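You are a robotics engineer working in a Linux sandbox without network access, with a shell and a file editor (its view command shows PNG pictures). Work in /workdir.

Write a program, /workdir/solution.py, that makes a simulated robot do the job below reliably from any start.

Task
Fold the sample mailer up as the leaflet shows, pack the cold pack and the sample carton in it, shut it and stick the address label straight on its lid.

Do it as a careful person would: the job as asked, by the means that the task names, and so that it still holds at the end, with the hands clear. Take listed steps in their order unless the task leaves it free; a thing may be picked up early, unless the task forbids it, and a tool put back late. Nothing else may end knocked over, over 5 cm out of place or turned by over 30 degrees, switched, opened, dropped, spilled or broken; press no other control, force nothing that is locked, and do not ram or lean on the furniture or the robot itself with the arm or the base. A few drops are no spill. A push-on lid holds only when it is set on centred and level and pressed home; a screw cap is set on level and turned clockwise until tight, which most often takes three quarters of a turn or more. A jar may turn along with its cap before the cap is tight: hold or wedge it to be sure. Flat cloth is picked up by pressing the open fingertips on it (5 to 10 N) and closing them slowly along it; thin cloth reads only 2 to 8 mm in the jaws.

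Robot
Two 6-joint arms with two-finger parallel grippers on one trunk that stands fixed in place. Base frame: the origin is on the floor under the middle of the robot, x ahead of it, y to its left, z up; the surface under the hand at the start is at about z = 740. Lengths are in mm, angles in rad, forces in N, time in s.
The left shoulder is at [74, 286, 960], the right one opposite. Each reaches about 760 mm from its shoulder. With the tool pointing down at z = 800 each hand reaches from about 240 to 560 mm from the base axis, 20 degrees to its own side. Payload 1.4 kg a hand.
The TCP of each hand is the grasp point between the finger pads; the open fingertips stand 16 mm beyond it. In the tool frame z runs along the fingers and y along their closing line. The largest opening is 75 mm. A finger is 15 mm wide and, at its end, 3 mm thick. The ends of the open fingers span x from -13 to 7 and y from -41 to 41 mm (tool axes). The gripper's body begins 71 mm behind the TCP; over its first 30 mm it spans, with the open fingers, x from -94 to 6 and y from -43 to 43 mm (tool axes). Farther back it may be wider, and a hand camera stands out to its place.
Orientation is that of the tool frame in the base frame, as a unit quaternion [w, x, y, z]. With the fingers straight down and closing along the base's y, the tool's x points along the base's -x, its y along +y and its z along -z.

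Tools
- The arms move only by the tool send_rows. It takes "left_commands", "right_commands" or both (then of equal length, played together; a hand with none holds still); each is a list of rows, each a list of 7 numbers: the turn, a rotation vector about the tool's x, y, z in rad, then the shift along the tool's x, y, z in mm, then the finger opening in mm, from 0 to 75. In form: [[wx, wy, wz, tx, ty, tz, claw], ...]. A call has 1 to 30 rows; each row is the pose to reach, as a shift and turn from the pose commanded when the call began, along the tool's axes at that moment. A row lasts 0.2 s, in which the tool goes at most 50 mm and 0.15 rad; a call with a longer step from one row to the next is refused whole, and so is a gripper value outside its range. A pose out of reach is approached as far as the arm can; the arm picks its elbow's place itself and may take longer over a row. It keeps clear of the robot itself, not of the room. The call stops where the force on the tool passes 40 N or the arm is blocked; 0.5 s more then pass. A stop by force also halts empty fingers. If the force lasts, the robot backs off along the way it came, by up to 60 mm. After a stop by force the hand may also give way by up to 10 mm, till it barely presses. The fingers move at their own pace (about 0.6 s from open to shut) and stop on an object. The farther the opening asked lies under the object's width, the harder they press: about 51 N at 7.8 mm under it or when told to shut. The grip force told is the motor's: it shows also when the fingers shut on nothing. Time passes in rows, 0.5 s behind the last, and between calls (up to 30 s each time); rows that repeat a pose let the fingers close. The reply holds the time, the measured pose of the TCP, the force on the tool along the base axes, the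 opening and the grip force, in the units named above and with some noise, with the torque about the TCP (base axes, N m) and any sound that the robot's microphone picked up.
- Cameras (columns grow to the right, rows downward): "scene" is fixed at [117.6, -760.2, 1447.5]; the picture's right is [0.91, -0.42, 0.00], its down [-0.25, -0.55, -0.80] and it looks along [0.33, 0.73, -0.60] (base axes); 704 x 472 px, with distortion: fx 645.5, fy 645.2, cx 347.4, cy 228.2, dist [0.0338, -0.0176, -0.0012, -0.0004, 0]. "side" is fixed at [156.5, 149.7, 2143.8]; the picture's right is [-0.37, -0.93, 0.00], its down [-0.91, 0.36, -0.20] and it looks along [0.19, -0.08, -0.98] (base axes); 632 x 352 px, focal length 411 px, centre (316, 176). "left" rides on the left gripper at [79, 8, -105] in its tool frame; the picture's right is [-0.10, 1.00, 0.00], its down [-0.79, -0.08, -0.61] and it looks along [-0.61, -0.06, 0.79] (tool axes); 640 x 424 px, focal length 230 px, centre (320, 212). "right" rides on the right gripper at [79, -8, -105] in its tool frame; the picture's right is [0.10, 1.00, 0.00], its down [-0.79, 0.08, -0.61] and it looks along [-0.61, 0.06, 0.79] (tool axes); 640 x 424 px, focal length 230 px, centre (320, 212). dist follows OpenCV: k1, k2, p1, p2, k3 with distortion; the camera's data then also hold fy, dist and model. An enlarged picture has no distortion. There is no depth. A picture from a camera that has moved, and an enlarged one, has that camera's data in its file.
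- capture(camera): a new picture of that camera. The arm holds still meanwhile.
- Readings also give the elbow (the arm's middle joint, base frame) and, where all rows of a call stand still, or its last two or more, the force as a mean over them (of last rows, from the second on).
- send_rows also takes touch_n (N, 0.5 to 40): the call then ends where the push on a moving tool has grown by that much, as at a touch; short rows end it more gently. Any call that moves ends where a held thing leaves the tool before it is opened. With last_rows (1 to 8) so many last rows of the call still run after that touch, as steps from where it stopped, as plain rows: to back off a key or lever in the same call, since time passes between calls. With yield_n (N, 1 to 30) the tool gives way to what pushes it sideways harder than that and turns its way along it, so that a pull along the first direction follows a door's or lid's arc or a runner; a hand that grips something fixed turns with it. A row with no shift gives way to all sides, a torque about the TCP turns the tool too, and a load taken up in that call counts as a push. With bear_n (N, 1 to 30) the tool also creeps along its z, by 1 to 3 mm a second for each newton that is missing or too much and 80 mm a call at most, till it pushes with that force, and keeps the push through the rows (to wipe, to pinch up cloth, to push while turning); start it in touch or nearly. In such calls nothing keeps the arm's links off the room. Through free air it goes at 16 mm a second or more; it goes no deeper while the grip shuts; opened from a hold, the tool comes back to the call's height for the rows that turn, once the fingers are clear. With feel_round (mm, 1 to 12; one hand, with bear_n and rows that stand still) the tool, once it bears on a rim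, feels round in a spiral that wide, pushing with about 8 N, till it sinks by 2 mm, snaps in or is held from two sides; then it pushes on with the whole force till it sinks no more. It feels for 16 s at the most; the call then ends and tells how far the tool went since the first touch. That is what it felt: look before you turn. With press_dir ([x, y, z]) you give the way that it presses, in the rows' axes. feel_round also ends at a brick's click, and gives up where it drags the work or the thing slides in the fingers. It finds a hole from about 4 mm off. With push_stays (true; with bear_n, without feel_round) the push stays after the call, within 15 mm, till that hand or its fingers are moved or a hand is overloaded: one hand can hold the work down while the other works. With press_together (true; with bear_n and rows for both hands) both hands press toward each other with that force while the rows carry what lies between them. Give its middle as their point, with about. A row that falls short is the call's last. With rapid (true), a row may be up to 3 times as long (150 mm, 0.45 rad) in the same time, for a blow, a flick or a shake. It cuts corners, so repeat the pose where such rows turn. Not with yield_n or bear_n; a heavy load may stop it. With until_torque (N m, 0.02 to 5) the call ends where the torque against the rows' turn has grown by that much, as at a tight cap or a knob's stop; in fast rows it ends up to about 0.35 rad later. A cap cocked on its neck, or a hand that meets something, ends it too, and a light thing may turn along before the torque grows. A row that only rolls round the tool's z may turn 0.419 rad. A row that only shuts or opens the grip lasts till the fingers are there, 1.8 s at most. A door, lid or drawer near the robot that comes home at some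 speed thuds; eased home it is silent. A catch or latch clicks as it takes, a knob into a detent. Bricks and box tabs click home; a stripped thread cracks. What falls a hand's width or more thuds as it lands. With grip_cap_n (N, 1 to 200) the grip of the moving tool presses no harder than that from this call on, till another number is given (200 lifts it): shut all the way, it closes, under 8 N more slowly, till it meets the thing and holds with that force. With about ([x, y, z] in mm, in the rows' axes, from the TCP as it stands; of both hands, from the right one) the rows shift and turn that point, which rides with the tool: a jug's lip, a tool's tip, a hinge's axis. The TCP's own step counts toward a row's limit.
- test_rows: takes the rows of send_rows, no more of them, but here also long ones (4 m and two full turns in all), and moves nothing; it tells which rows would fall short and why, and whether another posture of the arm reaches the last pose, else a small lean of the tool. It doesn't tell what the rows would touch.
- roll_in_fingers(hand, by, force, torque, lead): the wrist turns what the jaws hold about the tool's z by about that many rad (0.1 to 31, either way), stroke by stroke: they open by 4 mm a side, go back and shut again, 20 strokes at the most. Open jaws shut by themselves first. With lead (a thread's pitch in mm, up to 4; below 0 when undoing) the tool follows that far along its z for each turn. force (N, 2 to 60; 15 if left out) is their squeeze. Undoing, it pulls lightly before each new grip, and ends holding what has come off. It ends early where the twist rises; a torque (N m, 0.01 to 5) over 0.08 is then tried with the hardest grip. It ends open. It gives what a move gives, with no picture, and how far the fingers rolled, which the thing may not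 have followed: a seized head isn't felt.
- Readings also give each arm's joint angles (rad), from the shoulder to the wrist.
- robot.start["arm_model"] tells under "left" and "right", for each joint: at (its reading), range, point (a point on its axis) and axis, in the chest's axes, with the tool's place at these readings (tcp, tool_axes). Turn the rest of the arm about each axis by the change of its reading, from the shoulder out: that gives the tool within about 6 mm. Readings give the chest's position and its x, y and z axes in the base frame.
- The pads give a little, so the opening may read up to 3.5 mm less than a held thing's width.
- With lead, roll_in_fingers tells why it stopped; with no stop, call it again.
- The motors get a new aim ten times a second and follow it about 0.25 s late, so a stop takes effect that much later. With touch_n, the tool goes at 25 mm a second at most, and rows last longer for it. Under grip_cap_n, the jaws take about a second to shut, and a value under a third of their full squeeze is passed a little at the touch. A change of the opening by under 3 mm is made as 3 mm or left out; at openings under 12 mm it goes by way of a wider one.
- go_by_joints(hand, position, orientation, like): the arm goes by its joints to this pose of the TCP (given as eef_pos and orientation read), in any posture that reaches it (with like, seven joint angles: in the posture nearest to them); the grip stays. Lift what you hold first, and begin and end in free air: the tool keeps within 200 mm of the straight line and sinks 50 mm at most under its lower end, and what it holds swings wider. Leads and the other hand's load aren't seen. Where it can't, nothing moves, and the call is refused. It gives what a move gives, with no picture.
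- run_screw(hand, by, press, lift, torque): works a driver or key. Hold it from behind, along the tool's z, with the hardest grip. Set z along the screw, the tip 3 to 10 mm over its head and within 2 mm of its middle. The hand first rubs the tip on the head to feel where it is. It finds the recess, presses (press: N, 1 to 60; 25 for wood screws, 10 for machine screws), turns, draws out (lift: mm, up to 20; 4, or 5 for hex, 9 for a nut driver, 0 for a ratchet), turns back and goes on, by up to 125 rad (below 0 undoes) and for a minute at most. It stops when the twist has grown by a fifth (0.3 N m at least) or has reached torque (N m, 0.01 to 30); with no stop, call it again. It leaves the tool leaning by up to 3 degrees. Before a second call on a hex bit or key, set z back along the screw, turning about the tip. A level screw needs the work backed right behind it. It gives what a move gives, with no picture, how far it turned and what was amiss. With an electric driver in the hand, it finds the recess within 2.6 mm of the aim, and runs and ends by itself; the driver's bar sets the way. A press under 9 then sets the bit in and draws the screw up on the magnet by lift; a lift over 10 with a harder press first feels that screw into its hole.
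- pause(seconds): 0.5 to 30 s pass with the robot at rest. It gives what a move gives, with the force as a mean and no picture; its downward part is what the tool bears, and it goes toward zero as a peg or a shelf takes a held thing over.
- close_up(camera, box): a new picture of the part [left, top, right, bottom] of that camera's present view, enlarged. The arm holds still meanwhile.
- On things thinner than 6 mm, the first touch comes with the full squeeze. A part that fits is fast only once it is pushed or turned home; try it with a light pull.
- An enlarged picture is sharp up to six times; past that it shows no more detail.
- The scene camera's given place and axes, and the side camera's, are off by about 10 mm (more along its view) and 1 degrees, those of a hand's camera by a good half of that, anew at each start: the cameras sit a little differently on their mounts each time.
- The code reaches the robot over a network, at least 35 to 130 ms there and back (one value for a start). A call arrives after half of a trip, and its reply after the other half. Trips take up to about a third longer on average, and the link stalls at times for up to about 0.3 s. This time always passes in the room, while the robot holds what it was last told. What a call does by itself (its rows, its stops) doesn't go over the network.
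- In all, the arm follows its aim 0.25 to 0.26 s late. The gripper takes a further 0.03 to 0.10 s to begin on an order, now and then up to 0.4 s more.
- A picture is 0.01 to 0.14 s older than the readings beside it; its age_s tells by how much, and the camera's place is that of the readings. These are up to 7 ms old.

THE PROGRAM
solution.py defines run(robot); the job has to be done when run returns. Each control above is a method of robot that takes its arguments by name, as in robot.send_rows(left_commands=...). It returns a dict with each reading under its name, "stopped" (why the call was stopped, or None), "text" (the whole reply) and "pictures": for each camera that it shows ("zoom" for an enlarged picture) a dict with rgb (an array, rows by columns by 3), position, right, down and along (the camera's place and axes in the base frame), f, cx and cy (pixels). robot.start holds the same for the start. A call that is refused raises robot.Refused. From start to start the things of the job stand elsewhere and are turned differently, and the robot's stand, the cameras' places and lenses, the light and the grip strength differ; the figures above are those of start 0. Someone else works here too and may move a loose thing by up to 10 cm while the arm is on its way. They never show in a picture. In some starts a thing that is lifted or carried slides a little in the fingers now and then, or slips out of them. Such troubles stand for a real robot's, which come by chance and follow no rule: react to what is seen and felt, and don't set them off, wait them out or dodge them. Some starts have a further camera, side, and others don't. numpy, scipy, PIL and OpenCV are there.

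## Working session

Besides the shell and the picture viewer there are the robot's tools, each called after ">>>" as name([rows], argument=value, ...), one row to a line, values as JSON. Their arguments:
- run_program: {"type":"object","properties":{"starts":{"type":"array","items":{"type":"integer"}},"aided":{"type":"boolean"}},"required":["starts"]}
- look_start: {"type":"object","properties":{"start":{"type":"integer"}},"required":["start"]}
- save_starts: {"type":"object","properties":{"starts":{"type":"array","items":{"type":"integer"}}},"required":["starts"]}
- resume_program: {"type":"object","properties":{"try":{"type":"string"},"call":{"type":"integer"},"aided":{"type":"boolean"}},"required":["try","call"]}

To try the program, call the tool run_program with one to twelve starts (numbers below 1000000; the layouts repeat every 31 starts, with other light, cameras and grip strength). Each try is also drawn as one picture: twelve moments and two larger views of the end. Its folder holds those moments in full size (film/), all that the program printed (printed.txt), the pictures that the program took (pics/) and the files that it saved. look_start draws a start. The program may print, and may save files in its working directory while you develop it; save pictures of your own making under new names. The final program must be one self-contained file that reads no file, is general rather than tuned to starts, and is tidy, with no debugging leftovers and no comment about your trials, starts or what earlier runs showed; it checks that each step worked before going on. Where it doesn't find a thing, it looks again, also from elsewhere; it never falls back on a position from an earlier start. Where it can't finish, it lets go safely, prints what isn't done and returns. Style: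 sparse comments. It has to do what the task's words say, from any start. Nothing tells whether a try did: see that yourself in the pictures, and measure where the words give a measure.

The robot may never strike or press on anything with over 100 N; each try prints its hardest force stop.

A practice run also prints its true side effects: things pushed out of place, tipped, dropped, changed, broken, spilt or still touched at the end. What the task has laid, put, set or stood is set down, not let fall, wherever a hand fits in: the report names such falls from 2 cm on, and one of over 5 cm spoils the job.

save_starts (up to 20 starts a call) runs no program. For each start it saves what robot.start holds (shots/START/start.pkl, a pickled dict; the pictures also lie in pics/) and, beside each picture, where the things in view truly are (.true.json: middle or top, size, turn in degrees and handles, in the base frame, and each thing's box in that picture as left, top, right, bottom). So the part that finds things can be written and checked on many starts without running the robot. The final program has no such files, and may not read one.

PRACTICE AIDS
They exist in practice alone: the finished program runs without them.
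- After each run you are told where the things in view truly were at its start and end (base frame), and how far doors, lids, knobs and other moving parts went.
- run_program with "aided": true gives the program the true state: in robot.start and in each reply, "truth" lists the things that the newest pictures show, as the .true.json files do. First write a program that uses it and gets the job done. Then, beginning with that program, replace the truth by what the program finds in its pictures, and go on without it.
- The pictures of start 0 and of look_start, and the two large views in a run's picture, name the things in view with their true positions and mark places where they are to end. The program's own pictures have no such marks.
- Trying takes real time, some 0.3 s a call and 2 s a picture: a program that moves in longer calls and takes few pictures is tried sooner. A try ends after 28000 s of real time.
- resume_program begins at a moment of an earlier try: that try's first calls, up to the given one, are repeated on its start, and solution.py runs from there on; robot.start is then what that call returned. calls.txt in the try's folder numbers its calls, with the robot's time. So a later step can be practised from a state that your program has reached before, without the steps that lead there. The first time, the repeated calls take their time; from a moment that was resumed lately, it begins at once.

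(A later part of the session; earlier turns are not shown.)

```bash
cd /workdir && cat src/g_bench.py
```

```text
# ---------------------------------------------------------------- working on the mailer

# N mm a degree that the creases take while they spring.
STIFF = {"front": 5.5, "back": 5.5, "lid": 4.7, "tuck": 4.4, "ear": 1.7, "outer": 3.5, "top": 3.5, "inner": 3.5, "wing": 3.2}
FINGER = np.array([(x, s * (3 + 0.2 * d), -d) for d in range(0, 50, 2) for s in (-1, 1) for x in (7, 0, -8 - 0.2 * d)], float)


def insisting(failure, tries=3):
    """Makes a step that tells whether it has worked be repeated until it has."""
    def wrap_step(step):
        @functools.wraps(step)
        def repeated(*args):
            for _ in range(tries):
                with contextlib.suppress(Miss):
                    if step(*args):
                        return
            raise Trouble(failure)
        return repeated
    return wrap_step


def other(hand):
    return HANDS[hand == "left"]


def hinged(y, angle):
    return about((0, y, 0), rx(angle))


def against(panel, angles, x, y, *attitude):
    """The pose in which the shut fingers touch the panel's outer face at this place."""
    T = tool(spot(panel, angles, x, y, 0), *attitude)
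    F = frame(panel, angles)
    points, outline = tf(inv(F) @ T, FINGER), PANELS[panel][3].astype(np.float32)
    depth = max([z for x, y, z in points if cv2.pointPolygonTest(outline, (x, y), False) >= 0], default=0)
    return shift(*(-depth * F[:3, 2])) @ T


class Bench:
    """Moves given in the mailer's frame for the left hand; the right hand makes their mirror image."""

    def __init__(self, robot):
        self.rig, self.room = Rig(robot), Room()
        self.M, self.angles = None, dict.fromkeys(CREASES, 0.0)
        self.survey, self.things = Survey(self.rig), {}
        self.stages, self.sites, self.swept, self.stage = None, None, None, 0
        self.watching, self.pull, self.fetching = set(), 2.0, False

    def moment(self, crease, angle):
        """What it takes to bend a crease this far from where it rests."""
        return STIFF[crease.split()[-1]] * max(0, min(angle - self.angles[crease], 0.443 * angle + 5))

    def bent(self, crease, angle):
        """Notes the set that a crease keeps after being bent this far."""
        self.angles[crease] = max(self.angles[crease], 0.557 * (angle - 9))

    def axes(self, hand):
        return self.M[:3, :3] * (SIDE[hand], 1, 1)

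    def place(self, hand, T):
        return self.M @ for_hand(hand, T)

    def tip(self, hand):
        return for_hand(hand, inv(self.M) @ self.rig.tip(hand))

    def goal(self, hand):
        return for_hand(hand, inv(self.M) @ self.rig.arms[hand].goal)

    def gap(self, hand):
        return self.rig.arms[hand].gap

    def pinches(self, hand):
        """Whether the shut fingers have card between them."""
        return self.rig.arms[hand].claw == 0 and 1 < self.gap(hand) < 12

    def do(self, hand, legs, free=False, braced=False, **options):
        """Follows legs; when braced, the other hand pushes back as it holds the mailer."""
        legs = [(None if T is None else self.place(hand, T), step, self.axes(hand) @ force, claw, hold)
                for T, step, force, claw, hold in legs]
        return self.rig.follow(hand, legs, free, other(hand) if braced else None, **options)

    def solids(self, hand, but=None):
        """All that this hand has to keep clear of."""
        return [TABLETOP] + self.room.solids(but) + mailer_solids(self.M, self.angles) + self.rig.arms[other(hand)].solids()

    def carry(self, hand, T, load=None, claw=None):
        """Takes the hand through free air to a pose given in the base frame; tells whether it has got there."""
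        arm, idle, self.watching = self.rig.arms[hand], self.watching - {hand}, set()
        for watcher in idle:
            self.travel(watcher, park(watcher))
        if arm.astray:
            with contextlib.suppress(self.rig.robot.Refused):
                self.rig.jump(hand, arm.goal)
        arm.trim, gap = np.zeros(6), round(max(arm.gap, claw or 0))
        way = plan_way(hand, arm.goal, T, self.solids(hand), gap, load)
        done = self.rig.follow(hand, [to(P, 0, claw=claw) for P in way] + [to()], free=True)
        if abs(arm.command - arm.q).max() > 0.07:
            arm.goal, arm.astray, done = arm.true(), True, False
        return done

    def travel(self, hand, T, claw=None):
        there = max(apart(T, self.rig.arms[hand].goal)) < 0.01 and claw in (None, self.rig.arms[hand].claw)
        if not (there or self.carry(hand, T, claw=claw) or self.carry(hand, T, claw=claw)):
            raise Trouble(f"the {hand} hand was stopped on its way")

    def held(self):
        return any(arm.force.any() or self.pinches(hand) for hand, arm in self.rig.arms.items())

    def lies_still(self):
        """Whether the cameras, as they now stand, show the mailer where it was."""
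        M, _, share = fit_mailer(self.pictures(35), self.M, self.angles, ())
        distance, turn = apart(M, self.M)
        return share > 0.52 and distance < 5 and turn < 0.045

    def approach(self, hand, claw, start, *legs):
        """Travels to a pose in the mailer's frame, makes sure that the mailer is still there, and goes on in free air."""
        for last in (False, True):
            if not self.held():
                fetch(self, 35)
            self.travel(hand, self.place(hand, start), claw)
            if last or self.held() or self.lies_still():
                break
            self.look([hand])
        if not self.do(hand, legs, free=True) or apart(self.tip(hand), self.goal(hand))[0] > 12:
            self.do(hand, [to(leg[0], 12) for leg in legs[-2::-1] if leg[0] is not None] + [to(start, 15)])
            self.look([hand])
            raise Miss(f"something is in the {hand} hand's way")

    def eased(self, hand):
        """Legs that take the push off."""
        return [to(force=self.axes(hand).T @ self.rig.arms[hand].force * 0.4), to()]

    @insisting("the mailer could not be held down")
    def hold(self, hand, T, force):
        """Sets the shut fingers down at T and bears on it."""
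        self.lift_off(hand)
        self.approach(hand, 0, raised(T, 45), to(raised(T, 12), 20))
        return self.do(hand, [to(T, 4), to(force=-force / 2 * UP), to(force=-force * UP, hold=1)])

    def lift_off(self, hand, height=30):
        if self.rig.arms[hand].force.any():
            self.do(hand, self.eased(hand) + [to(raised(self.goal(hand), height), 12)])

    def let_go(self, hand, claw=30, distance=75):
        self.do(hand, self.eased(hand) + [to(claw=claw, hold=3), to(backed(self.goal(hand), distance), 12)], grip_cap_n=200)

    def sweep(self, hand, stages, step=5):
        """Follows stages of (pose, panel axes, push in those axes), adding what the push falls short."""
        extra = np.zeros(3)
        for stage in stages:
            self.do(hand, [to(T, step, R @ (push + extra)) for T, R, push in stage], braced=True)
            _, R, push = stage[-1]
            short = R.T @ self.axes(hand).T @ self.rig.shortfall(hand)
            extra = np.clip(extra + 0.8 * short, (-2, -2, -0.6 * push[2]), (2, 2, 2 + 0.6 * push[2]))

    def next_stage(self):
        self.stage += 1

    def off_site(self, within):
        distance, turn = apart(self.M, self.sites[self.stage])
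        return max(distance, 180 * turn) > within

    def shove(self, hand, press=12):
        """Takes the mailer to its site with the hand that grips it; tells whether the hand still has it."""
        site = self.sites[self.stage]
        for _ in range(2):
            if self.off_site(9) and self.pinches(hand):
                self.travel(other(hand), park(other(hand)))
                grip = pose(self.goal(hand)[:3, :3], self.tip(hand)[:3, 3])
                there = for_hand(hand, inv(self.M) @ site @ for_hand(hand, grip))
                self.do(hand, self.eased(hand) + [to(raised(grip, 5), 3), to(raised(there, 5), 7, hold=1)])
                self.M = site if self.pinches(hand) else between(self.M, site, 0.5)
                if self.pinches(hand):
                    self.rig.settle(hand, 2)
                    self.do(hand, [to(grip, 3, hold=1), to(force=-press * UP, hold=1)])
                    self.look([other(hand)])
        return self.pinches(hand)

    def move_on(self, hand, take, press=12):
        """Brings the mailer to the site of the next stage. Where it slips from the hand, it is taken anew."""
        self.next_stage()
        for _ in range(3):
            if self.shove(hand, press):
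                return self.do(hand, [to(force=-press * UP, hold=1)])
            self.let_go(hand, 38)
            self.look(HANDS, "front")
            take(self, hand)
        raise Trouble("the mailer slips from the fingers")

    def lookout(self, hand, headings=(15, 30, 0, 45)):
        """Takes the hand to where its camera sees the mailer from the side and above."""
        options = []
        for k, heading in enumerate(headings):
            for back, height in ((105, 215), (140, 200), (70, 250), (200, 190)):
                T = self.place(hand, shift(0, 20, 0) @ pose(rz(heading)) @ tool((-back, 0, height), 0, 22))
                options.append((ease(hand, [T], self.solids(hand), hull(60)) - k / 30 - abs(back - 105) / 700, T))
        T, watching, self.watching = best(options)[1], self.watching, set()
        if apart(T, self.rig.arms[hand].goal)[0] > 30:
            self.travel(hand, T, 60)
        self.watching = watching | {hand}

    def pictures(self, room):
        points = np.vstack([mailer_points(self.M, self.angles) + d for d in room * np.vstack([np.eye(3), -np.eye(3)[:2]])])
        return [view for view in (self.rig.zoom(name, points) for name in (*HANDS, *self.rig.mounts)) if view]

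    def look(self, hands, *loose):
        """Finds the mailer's place and angles anew; the hands named are free to go and look.

        With no hand free, unclear pictures leave all as it was expected.
        """
        for far, headings in ((False, (15, 30, 0, 45)), (True, (15, 30, 0, 45)), (True, (60, 75, 45))):
            for hand in hands:
                self.lookout(hand, headings)
            M, angles, share = fit_mailer(self.pictures(130 if far else 35), self.M, self.angles, loose, far)
            if share > 0.52:
                self.M, self.angles = M, angles
            if share > 0.52 or not hands:
                return
        raise Trouble("the mailer does not lie as expected")


class StandIn:
    """A rig that moves nothing, on which all goes well, and which notes the poses asked of it."""

    def __init__(self):
        self.arms, self.poses, self.heard = {hand: Arm(hand) for hand in HANDS}, [], ""
        for hand, arm in self.arms.items():
            arm.goal = park(hand)

    def follow(self, hand, legs, *_, **__):
        arm = self.arms[hand]
        for T, _, force, claw, _ in legs:
            arm.goal, arm.claw = arm.goal if T is None else T, arm.claw if claw is None else claw
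            arm.force, arm.gap, self.heard = force, max(arm.claw, CARD), "click"
            if not any(h == hand and max(apart(P, arm.goal) * vec(1, 100)) < 14 for h, P, _ in self.poses):
                self.poses.append((hand, arm.goal, round(arm.claw)))
        return True

    def tip(self, hand):
        return self.arms[hand].goal

    def shortfall(self, hand):
        return np.zeros(3)

    def settle(self, *_):
        pass

    def wait(self, _):
        pass


class Rehearsal(Bench):
    """Goes through the folding without the robot, to learn the poses of each stage and the room that it takes."""

    def __init__(self, steps):
        self.rig, self.M, self.angles, self.stage = StandIn(), np.eye(4), dict.fromkeys(CREASES, 0.0), 0
        self.stages, self.fetching = [(self.rig.poses, mailer_points(self.M, self.angles))], False
        for step in steps:
            step(self)

    def next_stage(self):
        self.rig.poses = [(hand, arm.goal, round(arm.claw)) for hand, arm in self.rig.arms.items() if arm.force.any()]
        self.stages.append((self.rig.poses, mailer_points(self.M, self.angles)))

    def off_site(self, _):
        return False

    def shove(self, *_):
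        return True

    def lies_still(self):
        return True

    def travel(self, hand, T, claw=None):
        self.rig.follow(hand, [to(T, claw=claw)])

    def lookout(self, *_):
        pass

    def look(self, *_):
        pass
```

```bash
cd /workdir && cat src/i_fold.py
```

```text
# ---------------------------------------------------------------- folding

LIFTED = "left back ear"
BLANK_HOLD = tool((-40, 80, CARD), 42, 31)
FLOOR_HOLD = tool((-58, -25, CARD), 20, 40, -30)


def ear_grip(front=0.0, back=0.0):
    """The left hand's grip on the back ear, with the creases before it at these angles."""
    angles = {LIFTED: np.interp(front, (20, 60), (32, 21)), "back": back}
    return hinged(-59, front) @ frame(LIFTED, angles) @ tool((-99, 92, CARD / 2), -5, 90, 90)


def lift_ear(b):
    """Walks the ear up by its edge, so that a finger fits under it."""
    def edge(angle, out, up=0):
        return raised(tool(spot(LIFTED, {LIFTED: angle}, -140.4 - out, 84, 0), 0, 8, 90), up)

    def inward(angle):
        return 6 * frame(LIFTED, {LIFTED: angle})[:3, 0]

    down = -2.5 * UP
    b.approach("left", 0, edge(0, 16, 50), to(edge(0, 16, 15), 20), to(edge(0, 16, -1), 5), to(force=down))
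    b.do("left", [to(edge(0, 2, -1), 4, down + (2.5, 0, 0)), to(force=down + (4.5, 0, 0)), to(force=inward(0) + down / 2, hold=1),
                  to(force=inward(0)), *[to(edge(k, 2), 3, inward(k)) for k in (9, 18, 27, 36, 45)],
                  to(edge(45, 8), 8), to(edge(45, 22), 10), to(edge(22, 28, 20), 20)], braced=True)
    b.bent(LIFTED, 24)


@insisting("the back ear could not be gripped", 4)
def take_ear(b, hand="left"):
    if b.angles[LIFTED] < 12:
        if not b.held():
            b.hold("right", BLANK_HOLD, 18)
        lift_ear(b)
        b.look([hand], LIFTED)
    grip = ear_grip()
    wide = shift(*12 * grip[:3, 1] * np.sign(grip[2, 1])) @ grip
    b.approach("left", 34, shift(-62, 0, 25) @ wide, to(shift(-58, 0, 0) @ wide, 10), to(wide, 8))
    b.do("left", [to(grip, 4, claw=0, hold=3)])
    if b.pinches("left"):
        b.angles[LIFTED] = 32
        b.lift_off("right")
        return True
    b.let_go("left", 34, 60)
    b.look(["left"], LIFTED)
    return False


@insisting("the front wall does not stay up")
def crease_front(b):
    """Holds the front wall down and swings the rest of the blank up about its crease."""
    def lifted(k):
        return ear_grip(front=k), rx(k), (b.moment("front", k) + 40 * np.cos(np.radians(k))) / 151 * UP

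    if not b.pinches("left"):
        b.let_go("left", 34, 60)
        take_ear(b)
    b.hold("right", tool((-20, -88, CARD), 30, 32, -30), 12)
    b.sweep("left", [[lifted(k) for k in ks] for ks in ((10, 20, 30), (40, 50, 60), (70, 78))], 12)
    b.bent("front", 78)
    b.do("left", [to(ear_grip(front=k), 15) for k in (68, 58, 48, 38)])
    held = b.goal("right")
    b.do("right", b.eased("right") + [to(hinged(-59, -15) @ backed(held, 20), 8), to(raised(backed(held, 60), 30), 20)])
    b.do("left", [to(ear_grip(front=k), 12) for k in (28, 18, 8, 0)])
    b.look(["right"], "front")
    return b.angles["front"] > 22


@insisting("the back wall does not lift")
def lever_back(b):
    """Levers the back wall up by its ear, so that a finger fits under it."""
    def levered(k):
        return ear_grip(back=k), rx(k), 0.8 * b.moment("back", k) / 34 * UP

    if not b.pinches("left"):
        take_ear(b)
    b.hold("right", FLOOR_HOLD, 18)
    b.sweep("left", [[levered(15), levered(30)], [levered(44)]], 3)
    b.bent("back", 44)
    rest = ear_grip(back=b.angles["back"])
    b.do("left", [to(rest, 4), to(claw=24, hold=2), to(backed(rest, 50), 10)], braced=True)
    b.angles[LIFTED] = 17
    b.look(["left"], "back", LIFTED)
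    return b.angles["back"] > 10


def back_push(b, angle, drag=None):
    """The stage of a sweep that has the back wall at this angle."""
    y, slope = np.interp(angle, (55, 114), (122, 118)), np.interp(angle, (35, 48, 90, 114, 158), (24, 19, 19, 25, 37))
    drag = np.interp(angle, (45, 80, 124, 140, 158), (0, 0.3, 0.35, 0.3, 0.15)) if drag is None else drag
    force = (b.moment("back", angle) + 35 * np.cos(np.radians(angle)) + 56 * max(0, angle - 135)) / (y - 59)
    return against("back" if y < 122 else "lid", {"back": angle}, -66, y, 5, 90 - slope, 90), rx(angle), force * vec(0, -drag, 1)


def behind_back(b, angle):
    return shift(0, 15, 0) @ back_push(b, angle - 4)[0]


def aside(T, distance, height=0):
    """The pushing finger drawn out to the side, with the hand swung round toward the front."""
    return shift(-distance, 0, height) @ about(T[:3, 3], rz(distance / 5)) @ T


def release_back(b, angle):
    """Lets the back wall spring back from this angle."""
    b.bent("back", angle + 2)
    clear = behind_back(b, b.angles["back"] - 6)
    easing = [back_push(b, k, 0.2) for k in np.arange(angle - 13, b.angles["back"], -14)]
    b.do("left", [to(T, 10, R @ push) for T, R, push in easing]
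         + [to(clear, 8), to(aside(clear, 110), 20), to(aside(clear, 130, 60), 30)], braced=True)
    b.lift_off("right", 70)
    b.look(HANDS, "back", "lid", "left back ear", "right back ear")


@insisting("the back wall does not come up")
def raise_back(b):
    """Slips a finger under the back wall and bends that over until the lid nears the holding hand."""
    def under(x, z):
        return tool((x, 122, z), 5, 63, 90)

    if not b.rig.arms["right"].force.any():
        b.hold("right", FLOOR_HOLD, 18)
    mouth = under(-115, 4)
    b.approach("left", 0, aside(mouth, 60, 26), to(aside(mouth, 35), 10), to(mouth, 8))
    b.do("left", [to(under(-85, 4), 6, (1, 0, 0.3)), to(under(-64, 7), 5, (1.5, 0, 1))])
    b.sweep("left", [[back_push(b, k) for k in ks] for ks in ((35,), (45, 55), (68, 80), (92, 104), (114,), (114,))])
    release_back(b, 114)
    return b.angles["back"] > 42


@insisting("the back wall does not stay up")
def crease_back(b):
    """Bends the back wall on and keeps it there until it takes a set, with the mailer held beside the lid's way."""
    fetch(b, 18)
    rest = min(75, b.angles["back"])
    start = behind_back(b, rest)
    b.hold("right", tool((-184, 0, CARD), 45, 18, 45), 25)
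    b.approach("left", 0, aside(start, 110), to(start, 12))
    b.sweep("left", [[back_push(b, k) for k in ks] for ks in ((rest + 5, (rest + 90) / 2, 85), (100, 112), (124, 134), (142, 147), (151,), (151,))])
    b.rig.wait(30)
    b.bent("back", 168)
    release_back(b, 151)
    return b.angles["back"] > 78


def front_grip(angle, height=33, out=0):
    return hinged(-59, 90 - angle) @ tool((-42, -59 - out, height), 0, 36)


@insisting("the front wall could not be gripped")
def take_front(b, hand):
    """Grips the front wall, stands it upright and holds the mailer down by it."""
    angle = max(84, b.angles["front"])
    slant = np.radians(min(60, angle - b.angles["front"]))
    height = min(33, 62 * np.cos(slant) - 20)
    around = front_grip(angle, height, (62 * np.sin(slant) + height * np.tan(slant)) / 2)
    b.approach(hand, 38 + 14 * slant, backed(around, 70), to(backed(around, 35), 15), to(around, 8))
    b.do(hand, [to(front_grip(angle), 4, -4 * UP, claw=0, hold=4)])
    if b.pinches(hand):
        b.do(hand, [to(front_grip(90.5), 4, -6 * UP, hold=2)])
        b.angles["front"] = 90
        return True
    b.let_go(hand, 38)
    b.look([hand], "front")
    return False


def pull_to_site(b):
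    def room_for(hand):
        return min(ease(hand, [M @ for_hand(hand, front_grip(86))], b.room.solids() + mailer_solids(M, b.angles), hull(38, 72))
                   for M in (b.M, b.sites[b.stage]))

    front, hand = b.angles["front"], best((room_for(hand) + 0.1 * SIDE[hand], hand) for hand in HANDS)[1]
    take_front(b, hand)
    b.shove(hand, 6)
    b.do(hand, [to(front_grip(max(80, front)), 4, -3 * UP)])
    b.let_go(hand, 38)
    b.angles["front"] = front
    b.look(HANDS, "front")


def fetch(b, within):
    """Brings an open mailer that no hand holds to its site, if it lies farther off than this."""
    if not b.fetching and b.angles["lid"] < 45 and b.off_site(within):
        b.fetching = True
        try:
            push_to_site(b) if b.angles["front"] < 15 else pull_to_site(b)
        finally:
            b.fetching = False


def raise_walls(b):
    b.hold("right", BLANK_HOLD, 18)
    b.look(["left"])
    lift_ear(b)
    take_ear(b)
    b.move_on("left", take_ear, 0)
    crease_front(b)
    lever_back(b)
    raise_back(b)
    b.next_stage()
    crease_back(b)
    take_front(b, "left")
    b.look(["right"], "front")


@insisting("an ear does not stay in")
def fold_ear(b, hand, wall):
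    """Presses an ear flat against its wall, twice, so that it springs back to a right angle."""
    ear, model = f"{hand} {wall} ear", f"left {wall} ear"
    end = 172 if wall == "back" else 166

    def pushed(k, share=1.0):
        angles = {**b.angles, model: k}
        if wall == "back":
            y, attitude = np.interp(k, (90, 140), (72, 66)), (np.interp(k, (0, 90, 165), (0, 30, 45)), 55, 75)
        else:
            y, attitude = -76, (np.interp(k, (0, 90, 165), (-10, 15, 6)), 45, 85)
        return against(model, angles, -127, y, *attitude), frame(model, angles)[:3, :3], share * b.moment(ear, k) / 42 * vec(0.2, 0, 1)

    start = pushed(min(0, b.angles[ear]) - 22)[0]
    b.approach(hand, 0, raised(backed(start, 60), 30), to(backed(start, 40), 20), to(start, 10))
    strokes = (0, 20, 40), (60, 80, 100), (120, 140), (155, end), (end, 145, 130, 145, 160, end), (end,)
    b.sweep(hand, [[pushed(k) for k in ks] for ks in strokes], 8)
    back = [pushed(*stage) for stage in ((145, 0.4), (120, 0.2), (95, 0), (70, 0))]
    b.do(hand, [to(T, 12, R @ push) for T, R, push in back] + [to(raised(backed(back[-1][0], 50), 30), 20)], braced=True)
    b.bent(ear, end - 4)
    if wall == "back":
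        b.angles["back"] = min(b.angles["back"], 70)
    b.look([hand], ear)
    return b.angles[ear] > 78


@insisting("the back wall leans out too far")
def stand_back(b, hand):
    """Draws the back wall upright again by its ear, which turns in a light grip."""
    def grip(angle):
        return tool(spot(LIFTED, {"back": angle, LIFTED: 90}, -122, 76), 0, 0, 90, 40)

    start = grip(b.angles["back"])
    b.approach(hand, 32, backed(start, 95), to(backed(start, 45), 15), to(start, 7, hold=1))
    b.do(hand, [to(claw=0, hold=8)], grip_cap_n=8)
    if b.pinches(hand):
        b.do(hand, [to(grip(k), 3, rx(k) @ vec(0, -0.9, 0.4) * (k - 55) / 6, hold=2 * (k == 91)) for k in (77, 84, 91) if k > b.angles["back"]], braced=True)
        b.angles["back"] = 86
    b.let_go(hand, 32, 95)
    b.look([hand], f"{hand} back ear")
    return b.angles["back"] > 79


def fold_ears(b):
    """Each hand folds the ears on its side while the other one holds the front wall."""
    for hand in ("right", "left"):
        b.move_on(other(hand), take_front)
        for wall in ("back", "front"):
            fold_ear(b, hand, wall)
        if hand == "right":
            take_front(b, "right")
            b.let_go("left", 38)
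            b.look(["left"])


def wall_grip(z, gap=9.4, tilt=0):
    """The hand astride a side wall, its outer finger on the outer face."""
    return tool((gap / 2 - 89.8, -12, z), 0, tilt, 90, 19)


@insisting("a side wall could not be gripped")
def take_wall(b, hand):
    b.approach(hand, 30, backed(wall_grip(18), 80), to(wall_grip(18), 8))
    b.do(hand, [to(claw=0, hold=4), to(force=-10 * UP, hold=1)])
    if b.pinches(hand):
        return True
    b.let_go(hand)
    b.look([hand])
    return False


def seat_tabs(b, hand):
    """Draws the inner wall down in a light grip until its tabs click into the floor."""
    for grip, push in ((7, 14), (7, 14), (10, 19), (12, 22)):
        b.do(hand, [to(claw=0, hold=7)], grip_cap_n=grip)
        b.do(hand, [to(wall_grip(12), 2, -0.85 * push * UP, hold=1), to(wall_grip(6), 2, -push * UP, hold=2)])
        if "click" in b.rig.heard:
            break
        b.do(hand, [to(force=-3 * UP), to(claw=17, hold=3), to(wall_grip(22), 4, hold=1)], grip_cap_n=200)
        b.do(hand, [to(claw=0, hold=5)])
    b.do(hand, [to(force=-10 * UP, claw=0, hold=4)], grip_cap_n=200)
    return "click" in b.rig.heard


def press_top(b, hand):
    b.hold(hand, tool((-82.5, -2, 67), 0, 0, 0, 12), 25)
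    b.lift_off(hand)


@insisting("a side wall does not lock")
def roll_side(b, hand):
    """Raises the outer wall, rolls the inner one in over the ears and keeps hold of both."""
    outer, top, inner = (f"{hand} {part}" for part in ("outer", "top", "inner"))

    def pushed(up, over, tilt, gap=0, s=25, pull=0.0):
        angles = {"left outer": up, "left top": over / 2, "left inner": over / 2}
        place = ("left inner", angles, -158.1 - s, -12)
        T = against(*place, 0, tilt, 90, 19) if up + over < 190 else tool(spot(*place, 0), 0, tilt, 90, 19)
        force = max(b.moment(top, over / 2) / (s + 3), b.moment(outer, up) / (s + 3 + 63 * np.cos(np.radians(over))) if over < 30 else 0)
        return shift(*-gap / 2 * T[:3, 1] * np.sign(T[0, 1])) @ T, frame("left inner", angles)[:3, :3], force * vec(-pull, 0, 1)

    if b.angles["back"] < (84 if hand == "left" else 76):
        stand_back(b, hand)
    holder, under = other(hand), tool((-195, -12, 6), 0, 46, 90, 19)
    held = b.goal(holder)
    b.travel(hand, b.place(hand, shift(-40, 0, 45) @ under), 0)
    b.do(holder, [to(force=-4 * UP), to(about((-88, 0, 0), ry(-8)) @ held, 5, hold=1)])
    b.do(hand, [to(shift(-38, 0, 0) @ under, 12), to(under, 8)], free=True)
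    b.do(holder, [to(held, 5), to(force=-12 * UP, hold=1)])
    b.angles[outer] = 6
    b.look([], outer)
    b.sweep(hand, [[pushed(20, 3, 46, s=40), pushed(35, 6, 45, s=40), pushed(50, 14, 45, s=30)], [pushed(65, 24, 44), pushed(80, 40, 40)]], 8)
    T, R, push = pushed(80, 40, 40, 44)
    b.do(hand, [to(between(b.goal(hand), T, i / 4), 8, R @ push, claw=11 * i) for i in (1, 2, 3, 4)])
    b.sweep(hand, [[pushed(88, 62, 34, 44, pull=0.2), pushed(90, 90, 26, 44, pull=0.3)], [pushed(90, 110, 20, 44, 28, 0.2), pushed(90, 128, 14, 44, 32)]], 7)
    b.do(hand, [to(wall_grip(28, 44, 6), 4, -3 * UP), to(wall_grip(18, 44), 4, -2 * UP, hold=1)])
    b.rig.heard = ""
    for _ in range(3):
        if b.do(hand, [to(wall_grip(18, gap), 3, claw=gap) for gap in (36, 28, 20) if gap < b.gap(hand)] + [to(wall_grip(18), 3, claw=0, hold=4)]):
            break
    b.angles.update({outer: 90, top: 86, inner: 94, f"{hand} front ear": 90, f"{hand} back ear": 90})
    if seat_tabs(b, hand):
        return True
    b.let_go(hand, 44, 100)
    b.look([hand], outer, top, inner)
    if b.angles[outer] < 80:
        return False
    press_top(b, hand)
    take_wall(b, hand)
    return True


def roll_sides(b):
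    roll_side(b, "left")
    b.let_go("right", 38)
    b.look(["right"], "right front ear", "right back ear")
    b.move_on("left", take_wall)
    roll_side(b, "right")
    b.let_go("right")
    b.move_on("left", take_wall)
    b.let_go("left")
    b.look(HANDS, "lid")
    for hand in HANDS:
        press_top(b, hand)
        b.lookout(hand)
    b.look(HANDS, "lid", "left outer", "right outer")
    if min(b.angles[wall] for wall in ("front", "back", "left outer", "right outer")) < 80:
        raise Trouble("the walls have sprung open")
```

```bash
cd /workdir && cat src/e_box.py src/e_fit.py src/m_run.py
```

```text
# ---------------------------------------------------------------- the mailer

def mirrored(points, s):
    return np.array([(s * x, y) for x, y in points], float)


def whole(half):
    return np.array(half + [(-x, y) for x, y in half[::-1]], float)


EAR = [(85, 62), (136, 62), (140.4, 65.8), (140.4, 103.5), (115.1, 117.4), (85, 119.4)]
WING = [(76.7, 123.5), (86, 125.3), (94, 128.7), (104, 135.7), (114.2, 146.2), (123.8, 159.3), (131.8, 172.4),
        (131.8, 210.2), (76.7, 230)]
INNER = [(158.1, -56), (220.1, -52.8), (220.1, 52.8), (158.1, 56)]

# Each panel: its parent, a point of its crease, the way from the crease into it, its outline. All as they lie flat.
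PANELS = {
    "floor": (None, (0, 0), (1, 0), rectangle(-88.2, 88.2, -59, 59)),
    "front": ("floor", (0, -59), (0, -1), whole([(86.3, -59), (86.3, -121.3)] + HALF[4:0:-1])),
    "back": ("floor", (0, 59), (0, 1), rectangle(-86.3, 86.3, 59, 122.2)),
    "lid": ("back", (0, 122.2), (0, 1), rectangle(-78, 78, 122.2, 236.8)),
    "tuck": ("lid", (0, 236.8), (0, 1), whole([(73, 236.8)] + HALF[-5:])),
}
for hand_name, sign in (("left", -1), ("right", 1)):
    PANELS.update({
        hand_name + " front ear": ("front", (85 * sign, 0), (sign, 0), mirrored(EAR, sign) * (1, -1)),
        hand_name + " back ear": ("back", (85 * sign, 0), (sign, 0), mirrored(EAR, sign)),
        hand_name + " outer": ("floor", (88.2 * sign, 0), (sign, 0), mirrored(rectangle(88.2, 151.4, -60.3, 60.3), sign)),
        hand_name + " top": (hand_name + " outer", (151.4 * sign, 0), (sign, 0), mirrored(rectangle(151.4, 158.1, -56, 56), sign)),
        hand_name + " inner": (hand_name + " top", (158.1 * sign, 0), (sign, 0), mirrored(INNER, sign)),
        hand_name + " wing": ("lid", (76.7 * sign, 0), (sign, 0), mirrored(WING, sign)),
    })


def frame(panel, angles):
    """Where a panel's flat coordinates go, in the mailer's frame, with the creases at these angles."""
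    parent, (x, y), (dx, dy), _ = PANELS[panel]
    if parent is None:
        return np.eye(4)
    R, P = rot(np.radians(angles.get(panel, 0)) * vec(dy, -dx, 0)), vec(x, y, CARD / 2)
    return frame(parent, angles) @ pose(R, P - R @ P)


def spot(panel, angles, x, y, z=CARD / 2):
    return tf(frame(panel, angles), (x, y, z))


def tool(point, heading=90.0, tilt=0.0, roll=0.0, lean=0.0):
    """A tip pose in the mailer's frame, for the left hand.

    The fingers tilt so that they point toward heading, and lean to its left. With no roll the jaws close across that
    heading and the camera is underneath; roll turns the hand counterclockwise as seen from above.
    """
    return pose(rz(heading) @ ry(-tilt) @ rx(lean) @ rz(roll) @ DOWN, point)


def for_hand(hand, T):
    """The left hand's pose, or its mirror image for the right hand."""
    return T if hand == "left" else np.diag([-1.0, 1, 1, 1]) @ T @ np.diag([1.0, -1, 1, 1])


@functools.cache
def hull(gap, depth=0):
    """Points on the hand, in the tip frame, from that far behind the tip on."""
    points = [(x, s * (gap / 2 + thick), -d) for d in range(depth, 88, 8) for s in (-1, 1) for thick in (0, 3 + 0.2 * d)
              for x in np.linspace(7, -13 - 0.75 * max(0, d - 25), 2 + d // 25)]
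    points += [(x, y, z) for x in np.linspace(-94, 6, 5) for y in np.linspace(-52, 52, 5) for z in (-87, -117)]
    points += [(35 * np.cos(a) - 44, 35 * np.sin(a), z) for a in np.arange(8) * np.pi / 4 for z in range(-130, -231, -25)]
    points += [(x, 0, -125) for x in (20, 40)] + [(79 + x, y, z - 121) for x in (-16, 16) for y in (-20, 20) for z in (-16, 12)]
    return np.array(points, float)


# ---------------------------------------------------------------- finding the partly folded mailer

CREASES = list(PANELS)[1:]


def lineage(panel):
    return [] if panel is None else [panel] + lineage(PANELS[panel][0])


def panel_rim(outline):
    """Points on an outline, each with its outward direction."""
    P, D = edge_points([outline], 5)
    return P, np.c_[D[:, 1], -D[:, 0]] * np.sign(cv2.contourArea(np.float32(outline), True))


RIMS = [panel_rim(outline) for *_, outline in PANELS.values()]
CHARTS = [cv2.fillPoly(np.zeros((640, 640), np.uint8), [np.int32(np.round((outline + 320) * 16))], 1, shift=4) for *_, outline in PANELS.values()]
MOVES = np.array([[crease in lineage(panel) for crease in CREASES] for panel in PANELS])


class Outlines:
    """The edges of the mailer's panels that a picture should show, and what it does show across them."""

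    def __init__(self, view):
        rgb = cv2.GaussianBlur(view.rgb.astype(np.float32), (0, 0), 0.8)
        self.view, self.red, self.tint = view, rgb[..., 0].copy(), rgb[..., 0] - rgb[..., 2]
        self.card, self.open = view.mask("card"), view.open()

    def expect(self, frames):
        """The edges' points, the directions across them, their panels, and which of them have no card behind."""
        eye, parts = self.view.pose[:3, 3], []
        for k, (F, (P, N)) in enumerate(zip(frames, RIMS)):
            e = tf(inv(F), eye)
            facing = np.sum((e[:2] - P) * N, 1) > 0
            X, side = np.c_[P, CARD * (facing != (e[2] > CARD / 2))], np.c_[N, 0 * facing]
            across = np.cross(X - e, np.c_[-N[:, 1], N[:, 0], 0 * facing])
            across /= np.linalg.norm(across, axis=1)[:, None]
            across *= np.sign(np.sum(across * (side + (0, 0, 1) * (X[:, 2:] - CARD / 2)), 1))[:, None]
            parts.append((tf(F, X), across @ F[:3, :3].T, np.full(len(P), k)))
        X, N, panel = map(np.concatenate, zip(*parts))
        shown = sample(self.open, self.view.project(X)) > 0.99
        X, N, panel = X[shown], N[shown], panel[shown]
        probes, behind = np.stack([X, X + 3 * N]), []
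        for F, chart in zip(frames, CHARTS):
            e, ray = tf(inv(F), eye), (probes - eye) @ F[:3, :3]
            t = (CARD / 2 - e[2]) / (ray[..., 2] + 1e-9)
            cell = np.clip(e[:2] + t[..., None] * ray[..., :2] + 320.5, 0, 639).astype(int)
            behind.append(np.where((t > 0) & (chart[cell[..., 1], cell[..., 0]] > 0), (t - 1) * np.linalg.norm(ray, axis=-1), np.inf))
        behind = np.array(behind)
        behind[panel, :, np.arange(len(X))] = np.inf
        depth, ground = behind[:, 1].min(0), behind[:, 1].argmin(0)
        normals = np.array([F[:3, 2] for F in frames])
        marked = (depth > 10) | (abs(np.sum(normals[panel] * normals[ground], 1)) < 0.85)
        kept = (behind[:, 0].min(0) > -4) & (depth > -5) & marked
        return X[kept], N[kept], panel[kept], np.isinf(depth[kept])

    def find(self, X, N, outer, reach):
        """For each point, how far across its edge the picture has one, and how clear that is (0 to 1)."""
        s = np.arange(-reach - 3, reach + 3.01, 0.5)
        u = self.view.project(X)
        pixels = u[:, None] + (self.view.project(X + N) - u)[:, None] * s[:, None]
        red, tint, card, free = (sample(image, pixels) for image in (self.red, self.tint, self.card, self.open))
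        s, rows = s[6:-6], np.arange(len(X))
        silhouette = (tint[:, 4:-8] - tint[:, 8:-4]) * card[:, :-12] * (1 - card[:, 12:]) / (0.4 * tint.max(1, keepdims=True) + 8)
        shading = abs(red[:, 4:-8] - red[:, 8:-4]) * card[:, :-12] / (0.3 * red.max(1, keepdims=True) + 8)
        drop = np.where(outer[:, None], silhouette, shading) * (free[:, 12:] > 0.99)
        k = np.clip(np.argmax(drop * (1 - 0.4 * abs(s) / reach), 1), 1, len(s) - 2)
        before, peak, after = drop[rows, k - 1], drop[rows, k], drop[rows, k + 1]
        offset = s[k] + 0.25 * np.clip((before - after) / np.minimum(before - 2 * peak + after, -1e-3), -2, 2)
        return offset, np.clip(1.5 * peak - 0.2, 0, 1) * np.where(outer, 1, 0.6)


def frames_of(M, angles):
    return [M @ frame(panel, angles) for panel in PANELS]


def mailer_points(M, angles):
    """Points on the rims and in the middles of all panels."""
    flat_points = [np.vstack([P[::3], P.mean(0)]) for P, _ in RIMS]
    return np.vstack([tf(F, np.c_[P, 0 * P[:, 0]]) for F, P in zip(frames_of(M, angles), flat_points)])


def search_place(pictures, M, angles, reach, turn):
    """The place near M at which the silhouette fits the card's colour best."""
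    steps = np.arange(-reach, reach + 1, 5.0)
    shifts = np.array([(x, y, 0) for x in steps for y in steps])
    edges, options = [], []
    for picture in pictures:
        X, N, _, outer = picture.expect(frames_of(M, angles))
        every = slice(None, None, 1 + int(outer.sum() / 120))
        if outer.any():
            edges.append((picture, tf(inv(M), np.stack([X - 4 * N, X + 4 * N])[:, outer][:, every])))
    for yaw in np.arange(-turn, turn + 1, 3.0):
        T, scores = M @ pose(rz(yaw)), -np.linalg.norm(shifts, axis=1) / 50 - abs(yaw) / 20
        for picture, probes in edges:
            inside, outside = sample(picture.card, picture.view.project(tf(T, probes)[:, None] + shifts[:, None]))
            scores = scores + np.sum(inside * (1 - outside), 1)
        options.append((scores.max(), shift(*shifts[scores.argmax()]) @ T))
    return best(options)[1]


def search_angle(pictures, M, angles, crease):
    """The angle of a crease at which the edges that move with it are seen best."""
    tried, scores = angles.get(crease, 0) + np.arange(-100, 101, 3.0), []
    tried = tried[(tried > -25) & (tried < 150)]
    for angle in tried:
        frames, score = frames_of(M, {**angles, crease: angle}), -abs(angle - angles.get(crease, 0)) / 25
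        for picture in pictures:
            X, N, panel, outer = picture.expect(frames)
            own = MOVES[panel, CREASES.index(crease)]
            if own.any():
                score += np.sum(picture.find(X[own], N[own], outer[own], 2)[1] - np.where(outer[own], 0.35, 0.17))
        scores.append(score)
    return tried[np.argmax(scores)]


def refine(pictures, M, angles, spreads, reaches):
    """Fits place and angles to the edges; also gives the share of the silhouette that then lies on one."""
    start, count = vec(*[angles.get(c, 0) for c in CREASES]), len(CREASES)
    stiffness = np.r_[1e-4, 1e-4, 1e-3, 1 / spreads ** 2, np.full(3 * len(pictures), 1.0)]
    x = np.zeros(len(stiffness))
    for reach in reaches:
        now = flat(*(M[:2, 3] + x[:2]), yaw_of(M) + x[2])
        frames = frames_of(now, dict(zip(CREASES, start + x[3:3 + count])))
        pivots = np.array([tf(F, (*p, CARD / 2)) for F, (_, p, _, _) in zip(frames, PANELS.values())])[1:]
        axes = np.array([F[:3, :3] @ (d[1], -d[0], 0) for F, (_, _, d, _) in zip(frames, PANELS.values())])[1:]
        rows = []
        for k, picture in enumerate(pictures):
            X, N, panel, outer = picture.expect(frames)
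            if len(X):
                own = slice(3 + count + 3 * k, 6 + count + 3 * k)
                J = np.zeros((len(X), len(x)))
                J[:, :2], J[:, own] = N[:, :2], N
                J[:, 2] = np.radians(np.cross(X - now[:3, 3], N)[:, 2])
                J[:, 3:3 + count] = np.radians(np.sum(np.cross(X[:, None] - pivots, N[:, None]) * axes, -1)) * MOVES[panel]
                rows.append((J, *picture.find(X + x[own], N, outer, reach), outer))
        if not rows:
            return M, angles, 0
        J, offset, clear, outer = map(np.concatenate, zip(*rows))
        step = np.zeros(len(x))
        for softness in (0.6, 0.35, 0.25, 0.25):
            w = 0.3 * clear / (1 + ((offset - J @ step) / (softness * reach + 0.3)) ** 2) ** 2
            step = np.linalg.solve(J.T @ (J * w[:, None]) + np.diag(stiffness), J.T @ (w * offset) - stiffness * x)
        x = x + step
    share = np.sum(outer & (clear > 0.2) & (abs(offset - J @ step) < 1.5)) / (outer.sum() + 20)
    return flat(*(M[:2, 3] + x[:2]), yaw_of(M) + x[2]), dict(zip(CREASES, start + x[3:3 + count])), share


def fit_mailer(views, M, angles, loose, far=False):
    """The mailer's place and angles, of which the loose ones may be far off, and how well they fit (0 to 1)."""
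    pictures = [Outlines(view) for view in views]
    if angles["back"] > 20 and angles["left outer"] < 45:
        loose = {"front", "back", *loose}
    spreads = vec(*[15 if crease in loose else 5 for crease in CREASES])
    M = search_place(pictures, M, angles, *((125, 36) if far else (30, 9)))
    M, rough, _ = refine(pictures, M, angles, spreads, (8, 6, 4))
    for crease in sorted(loose, key=lambda c: (len(lineage(c)), c)):
        rough[crease] = search_angle(pictures, M, {**rough, crease: angles.get(crease, 0)}, crease)
    return refine(pictures, M, {**angles, **{c: rough[c] for c in ("front", "back", *loose)}}, spreads, (8, 6, 4, 3, 2, 2))


# ---------------------------------------------------------------- the job

STEPS = [
    ("finding the things", survey_room),
    ("choosing where to work", choose_sites),
    ("laying the blank out", place_blank),
    ("raising the front and back walls", raise_walls),
    ("folding the ears in", fold_ears),
    ("rolling the side walls in", roll_sides),
    ("packing", pack_goods),
    ("folding the lid's flaps", fold_flaps),
    ("shutting the lid", shut_lid),
    ("sticking the label on", stick_label),
]


def withdraw(b):
    """Lets go of what the hands hold and takes them clear."""
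    if b.rig.arms["left"].claw == 0 and b.gap("left") > 40:
        put_down(b)
    for hand in HANDS:
        if b.rig.arms[hand].force.any() or b.pinches(hand):
            b.let_go(hand, 40, 60)
    for hand in HANDS:
        b.travel(hand, park(hand), 75)


def run(robot):
    b, todo = Bench(robot), list(STEPS)
    try:
        while todo:
            todo[0][1](b)
            todo.pop(0)
    except (Trouble, robot.Refused) as trouble:
        print(f"Stopped: {trouble}. Not done: {'; '.join(name for name, _ in todo)}.")
    try:
        withdraw(b)
    except (Trouble, robot.Refused) as trouble:
        print(f"The hands are not parked: {trouble}.")
```

```bash
cd /workdir && cat src/j_pack.py src/l_label.py
```

```text
# ---------------------------------------------------------------- packing

def sight_near(b, camera, name, near):
    view = b.rig.zoom(camera, tf(near, 1.9 * corners_of(name)))
    return view and sighting(view, name, near)


def holds(b, name):
    return abs(b.gap("left") - THINGS[name][2] + 1) < 5


def pick(b, name):
    """Takes a thing by its long sides; tells whether that has worked."""
    find(b, name)
    easy, T = grasp(b, b.things[name], b.solids("left", name))
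    if easy < 0:
        slide(b, name, free_spot(b, name))
        return False
    b.travel("left", raised(T @ GRIP, 40), 75)
    b.rig.settle("left")
    seen = sight_near(b, "left", name, T)
    if seen is None or np.linalg.norm((seen - T)[:3, 3]) > 13 or abs(wrap(yaw_of(seen) - yaw_of(T), 180)) > 6:
        return False
    b.rig.follow("left", [to(T @ GRIP, 8, hold=1)], free=True)
    b.rig.settle("left")
    b.rig.follow("left", [to(claw=0, hold=7)], grip_cap_n=8)
    if holds(b, name):
        b.rig.follow("left", [to(raised(T @ GRIP, 12), 6)], free=True)
        del b.room.blocks[name]
        return True
    b.rig.follow("left", [to(claw=75, hold=3), to(raised(T @ GRIP, 50), 12)])
    return False


def berth(name, packed):
    """Where in the mailer a thing is to lie: along its depth, beside what is in it or else on top of that."""
    _, length, width, height = THINGS[name]
    for x in (36, -31, -42, 42):
        place = flat(x, 2, 90, CARD + height)
        if Block(place, (length / 2, width / 2), 0).beside(packed).min(initial=99) > 6:
            return place
    return flat(np.clip(packed[:, 0].mean(), -30, 30), 2, 90, packed[:, 2].max() + height)


def laying(place, y=0, z=0):
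    """The hand's pose with a thing over its place in the mailer, leaning clear of the side wall."""
    x = place[0, 3]
    return shift(0, y, z) @ about((x - 26 * np.sign(x), 0, place[2, 3] - 9), ry(-np.sign(x) * max(0, abs(x) - 22) * 0.8)) @ place @ GRIP


def reach_inside(b):
    for x in (36, -31):
        for z in (0, 90):
            b.travel("left", b.M @ laying(flat(x, 2, 90, 12), 0, z), 60)


def lying_inside(b, name, place):
    """Points round the thing's top, in the mailer's frame, if it lies in there; else None."""
    b.approach("left", 75, tool((9, -25, 135), 0), to())
    plane = b.M @ shift(0, 0, place[2, 3])
    view = b.rig.zoom("left", tf(plane, 1.9 * corners_of(name)))
    seen = sighting(view, name, plane)
    if seen is None:
        grid = table_grid(-76, 77, -54, 55, 2, 25).reshape(-1, 3)
        patch = grid[sample(view.mask(THINGS[name][0]), view.project(tf(b.M, grid))) > 0.5]
        return patch if len(patch) > 200 else None
    rim = tf(inv(b.M) @ seen, edge_points([corners_of(name)[1::2]])[0])
    if abs(rim[:, 0]).max() < 83 and abs(rim[:, 1]).max() < 63:
        return rim
    b.things[name] = seen
    return None


def put_down(b):
    """Lowers what the left hand holds until it meets something, and lets go of it."""
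    T = b.rig.arms["left"].goal
    b.rig.follow("left", [to(raised(T, TABLE + 3 - T[2, 3]), 5, hold=2)], touch_n=12)
    b.rig.follow("left", [to(claw=75, hold=3), to(raised(b.rig.tip("left"), 50), 12)], grip_cap_n=200)


def slid_back(b, name):
    """How far the thing in the hand sticks out toward the camera, beyond where it was taken."""
    colour, length, _, height = THINGS[name]
    view, grid = b.rig.look("left"), table_grid(-length / 2 - 28, -length / 2 - 3, -12, 12, 1, -height)
    shown = sample(view.mask(colour), view.project(tf(b.rig.tip("left") @ inv(GRIP), grid))).mean(0) > 0.6
    return 3 + len(shown) - shown.argmax() if shown.any() else 0


def bring_over(b, name, place):
    """Carries the thing in the hand to over its place; tells whether it and the mailer are both there."""
    load = tf(inv(GRIP), corners_of(name))
    for last in (False, False, True):
        there = b.carry("left", b.M @ laying(place, -4, 96 - place[2, 3]), load)
        if not holds(b, name):
            return False
        if there and (last or b.lies_still()):
            return True
        b.look(["right"])
        if b.off_site(45):
            return False
    return False


def pack(b, name, packed):
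    """Lays a thing in the mailer; gives the points round its top."""
    place = berth(name, packed)
    for _ in range(6):
        fetch(b, 35)
        if not pick(b, name):
            continue
        taken = b.rig.arms["left"].goal
        if bring_over(b, name, place):
            y = 2 + slid_back(b, name)
            if b.do("left", [to(laying(place, y, 90 - place[2, 3]), 8), to(laying(place, y, 24), 8)], free=True):
                b.rig.settle("left", 1.5)
                b.do("left", [to(laying(place, y), 4), to(force=-3 * UP), to(laying(place, y + 4), 3, -2 * UP, hold=1), to()])
            b.do("left", [to(claw=THINGS[name][2] + 5, hold=3), to(laying(place, 2, 34), 8), to(laying(place, -12, 94), 20)], grip_cap_n=200)
        elif holds(b, name):
            b.carry("left", taken, tf(inv(GRIP), corners_of(name)))
            put_down(b)
            continue
        rim = lying_inside(b, name, place)
        if rim is not None:
            return rim
    raise Trouble(f"the {name} could not be packed")


def pack_goods(b):
    packed = np.zeros((0, 3))
    for name in GOODS:
        packed = np.vstack([packed, pack(b, name, packed)])


# ---------------------------------------------------------------- the label

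LABEL_PLACE = shift(15, 0, 65.5)


def label_grip(hand, heading):
    """The hand's pose in the frame of the label that it holds by the near edge."""
    return for_hand(hand, tool((0, -9, 0), heading, 90, 90))


def peeling(hand, heading, slope):
    """The hand's pose for taking the label, in the frame of the label on its feeder."""
    return shift(0, 3, 0) @ about((0, -9, 0), rx(-slope)) @ label_grip(hand, heading)


def tilted_label(slope, height=0):
    """The label's pose in the mailer's frame, with its far edge over its place on the lid."""
    return raised(LABEL_PLACE, height) @ about((0, 22, 0), rx(-slope))


def plan_label(b, M, hands=HANDS):
    """How easily the label goes from its feeder to the lid at M; the hand, its heading, and its slopes at both ends."""
    solids, options = TRUNK + [TABLETOP] + mailer_solids(M, b.angles), []
    for hand in hands:
        for heading in range(30, 111, 10):
            taking = best((ease(hand, [backed(b.things[LABEL] @ peeling(hand, heading, slope), d) for d in (0, 45)], solids, hull(40, 48))
                           - abs(slope - 20) / 120, slope) for slope in range(15, 46, 5))
            laying = best((ease(hand, [M @ tilted_label(slope, z) @ label_grip(hand, heading) for z in (30, -6)], solids, hull(12, 48))
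                           - abs(slope - 31) / 200, slope) for slope in (28, 31, 34))
            options.append((min(taking[0], laying[0]) + taking[0] / 10 - abs(heading - 80) / 500, hand, heading, taking[1], laying[1]))
    return best(options)


def pushed_on(b, hand, length):
    """Where the shut mailer gets when the hand pushes its own end of the front wall on by this length."""
    return b.M @ shift(0, length, 0) @ about((-62 * SIDE[hand], -60, 0), rz(-0.35 * length * SIDE[hand]))


def turn_mailer(b):
    """Turns the shut mailer toward the hand that is to lay the label, if that makes it easier."""
    options = [(min(0.7, plan_label(b, b.M)[0] + 0.05), None, 0)]
    for hand in HANDS:
        for length in (25, 45, 65):
            M = pushed_on(b, hand, length)
            if distances(mailer_points(M, b.angles), b.room.solids()) > 25:
                options.append((min(0.75, plan_label(b, M, [hand])[0]) - length / 600, hand, length))
    _, hand, length = best(options)
    if hand:
        start = tool((-62, -82, 35), 0, 35)
        b.approach(hand, 0, raised(start, 55), to(start, 10))
        b.do(hand, [to(shift(0, 18 + length, 0) @ start, 5, (0, 1, 0), hold=1), to(start, 12), to(raised(start, 55), 20)])
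        b.M = pushed_on(b, hand, length)
        b.look(HANDS)


def peel_label(b, hand, heading, slope):
    """Takes the label off its feeder by the free edge."""
    T, grip = b.things[LABEL], peeling(hand, heading, slope)
    b.travel(other(hand), park(other(hand)))
    b.travel(hand, backed(T @ grip, 45), 40)
    b.rig.follow(hand, [to(T @ grip, 8, hold=1)], free=True)
    b.rig.settle(hand, 1.5)
    b.rig.follow(hand, [to(claw=20, hold=1), to(claw=0, hold=6)], grip_cap_n=10)
    b.rig.follow(hand, [to(T @ shift(0, -back, up) @ grip, step) for back, up, step in ((1, 8, 3), (6, 25, 5), (18, 50, 8))])


def label_seen(b, hand, expected):
    """The label's pose in the frame of the one expected, as this hand's camera sees it, else None."""
    for headings in ((15, 30, 0, 45), (-30, -15, -45)):
        b.lookout(hand, headings)
        seen = sight_near(b, hand, LABEL, expected)
        if seen is not None:
            return flat(*(inv(expected) @ seen)[:2, 3], wrap(yaw_of(inv(expected) @ seen), 180), 0)
    return None


def press_label(b, hand, y, claw):
    """Sets the fingertips down on the label, to the left and right of its middle."""
    poses = [tool(tf(LABEL_PLACE, (0, y, 0.5)) * (SIDE[hand], 1, 1), 0, 0, roll, lean) for roll in (90, -90) for lean in (0, -10, -20, -30)]
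    solids = b.solids(hand)
    T = best((ease(hand, [b.place(hand, raised(T, z)) for z in (0, 40)], solids, hull(claw, 40)) - k / 200, T) for k, T in enumerate(poses))[1]
    b.travel(hand, b.place(hand, raised(T, 30)), claw)
    b.do(hand, [to(raised(T, 8), 8, hold=1)], free=True)
    b.rig.settle(hand, 2)
    b.do(hand, [to(T, 2), to(force=-4 * UP, hold=1), to(force=-8 * UP, hold=2)])


@insisting("the label did not come onto the lid")
def lay_label(b):
    find(b, LABEL)
    _, hand, heading, taking, laying = plan_label(b, b.M)
    peel_label(b, hand, heading, taking)
    grip = label_grip(hand, heading)
    for _ in range(3):
        if b.carry(hand, b.M @ tilted_label(laying, 30) @ grip, tf(inv(grip), corners_of(LABEL))) and b.lies_still():
            break
        b.rig.follow(hand, [to(raised(b.rig.arms[hand].goal, 30), 12)], free=True)
        b.look([other(hand)])
    b.rig.follow(hand, [to(b.M @ tilted_label(laying, 12) @ grip, 8, hold=1)], free=True)
    off = label_seen(b, other(hand), b.rig.tip(hand) @ inv(grip))
    if off is None:
        b.rig.follow(hand, [to(b.M @ tilted_label(laying, 50) @ grip, 12, claw=40)], grip_cap_n=200)
        return False
    touching = b.M @ tilted_label(laying) @ inv(off) @ grip
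    b.rig.follow(hand, [to(raised(touching, 7), 3, hold=1)])
    b.rig.settle(hand, 1.5)
    b.rig.follow(hand, [to(touching, 2), to(force=-UP, hold=1)])
    opened, away = shift(*6 * b.M[:3, :3] @ tilted_label(laying)[:3, 2]) @ touching, -b.M[:3, 1]
    lowered = shift(*4 * away - 10 * UP) @ opened
    b.rig.follow(hand, [to(opened, 3, claw=12, hold=3), to(lowered, 2, -UP, hold=2)], grip_cap_n=200)
    press_label(b, other(hand), 13, 44)
    b.rig.follow(hand, [to(shift(*30 * away) @ lowered, 2, hold=1), to(shift(*36 * away + 40 * UP) @ lowered, 8)])
    b.lift_off(other(hand))
    b.travel(hand, park(hand))
    for y, claw in ((0, 0), (-12, 64), (12, 64)):
        press_label(b, other(hand), y, claw)
        b.lift_off(other(hand))
    return True


def stick_label(b):
    for _ in range(2):
        turn_mailer(b)
    lay_label(b)
    b.look(HANDS, "lid")
    off = label_seen(b, "left", b.M @ LABEL_PLACE)
    if off is None or abs(yaw_of(off)) > 6:
        raise Trouble("the label does not lie straight on the lid")
```

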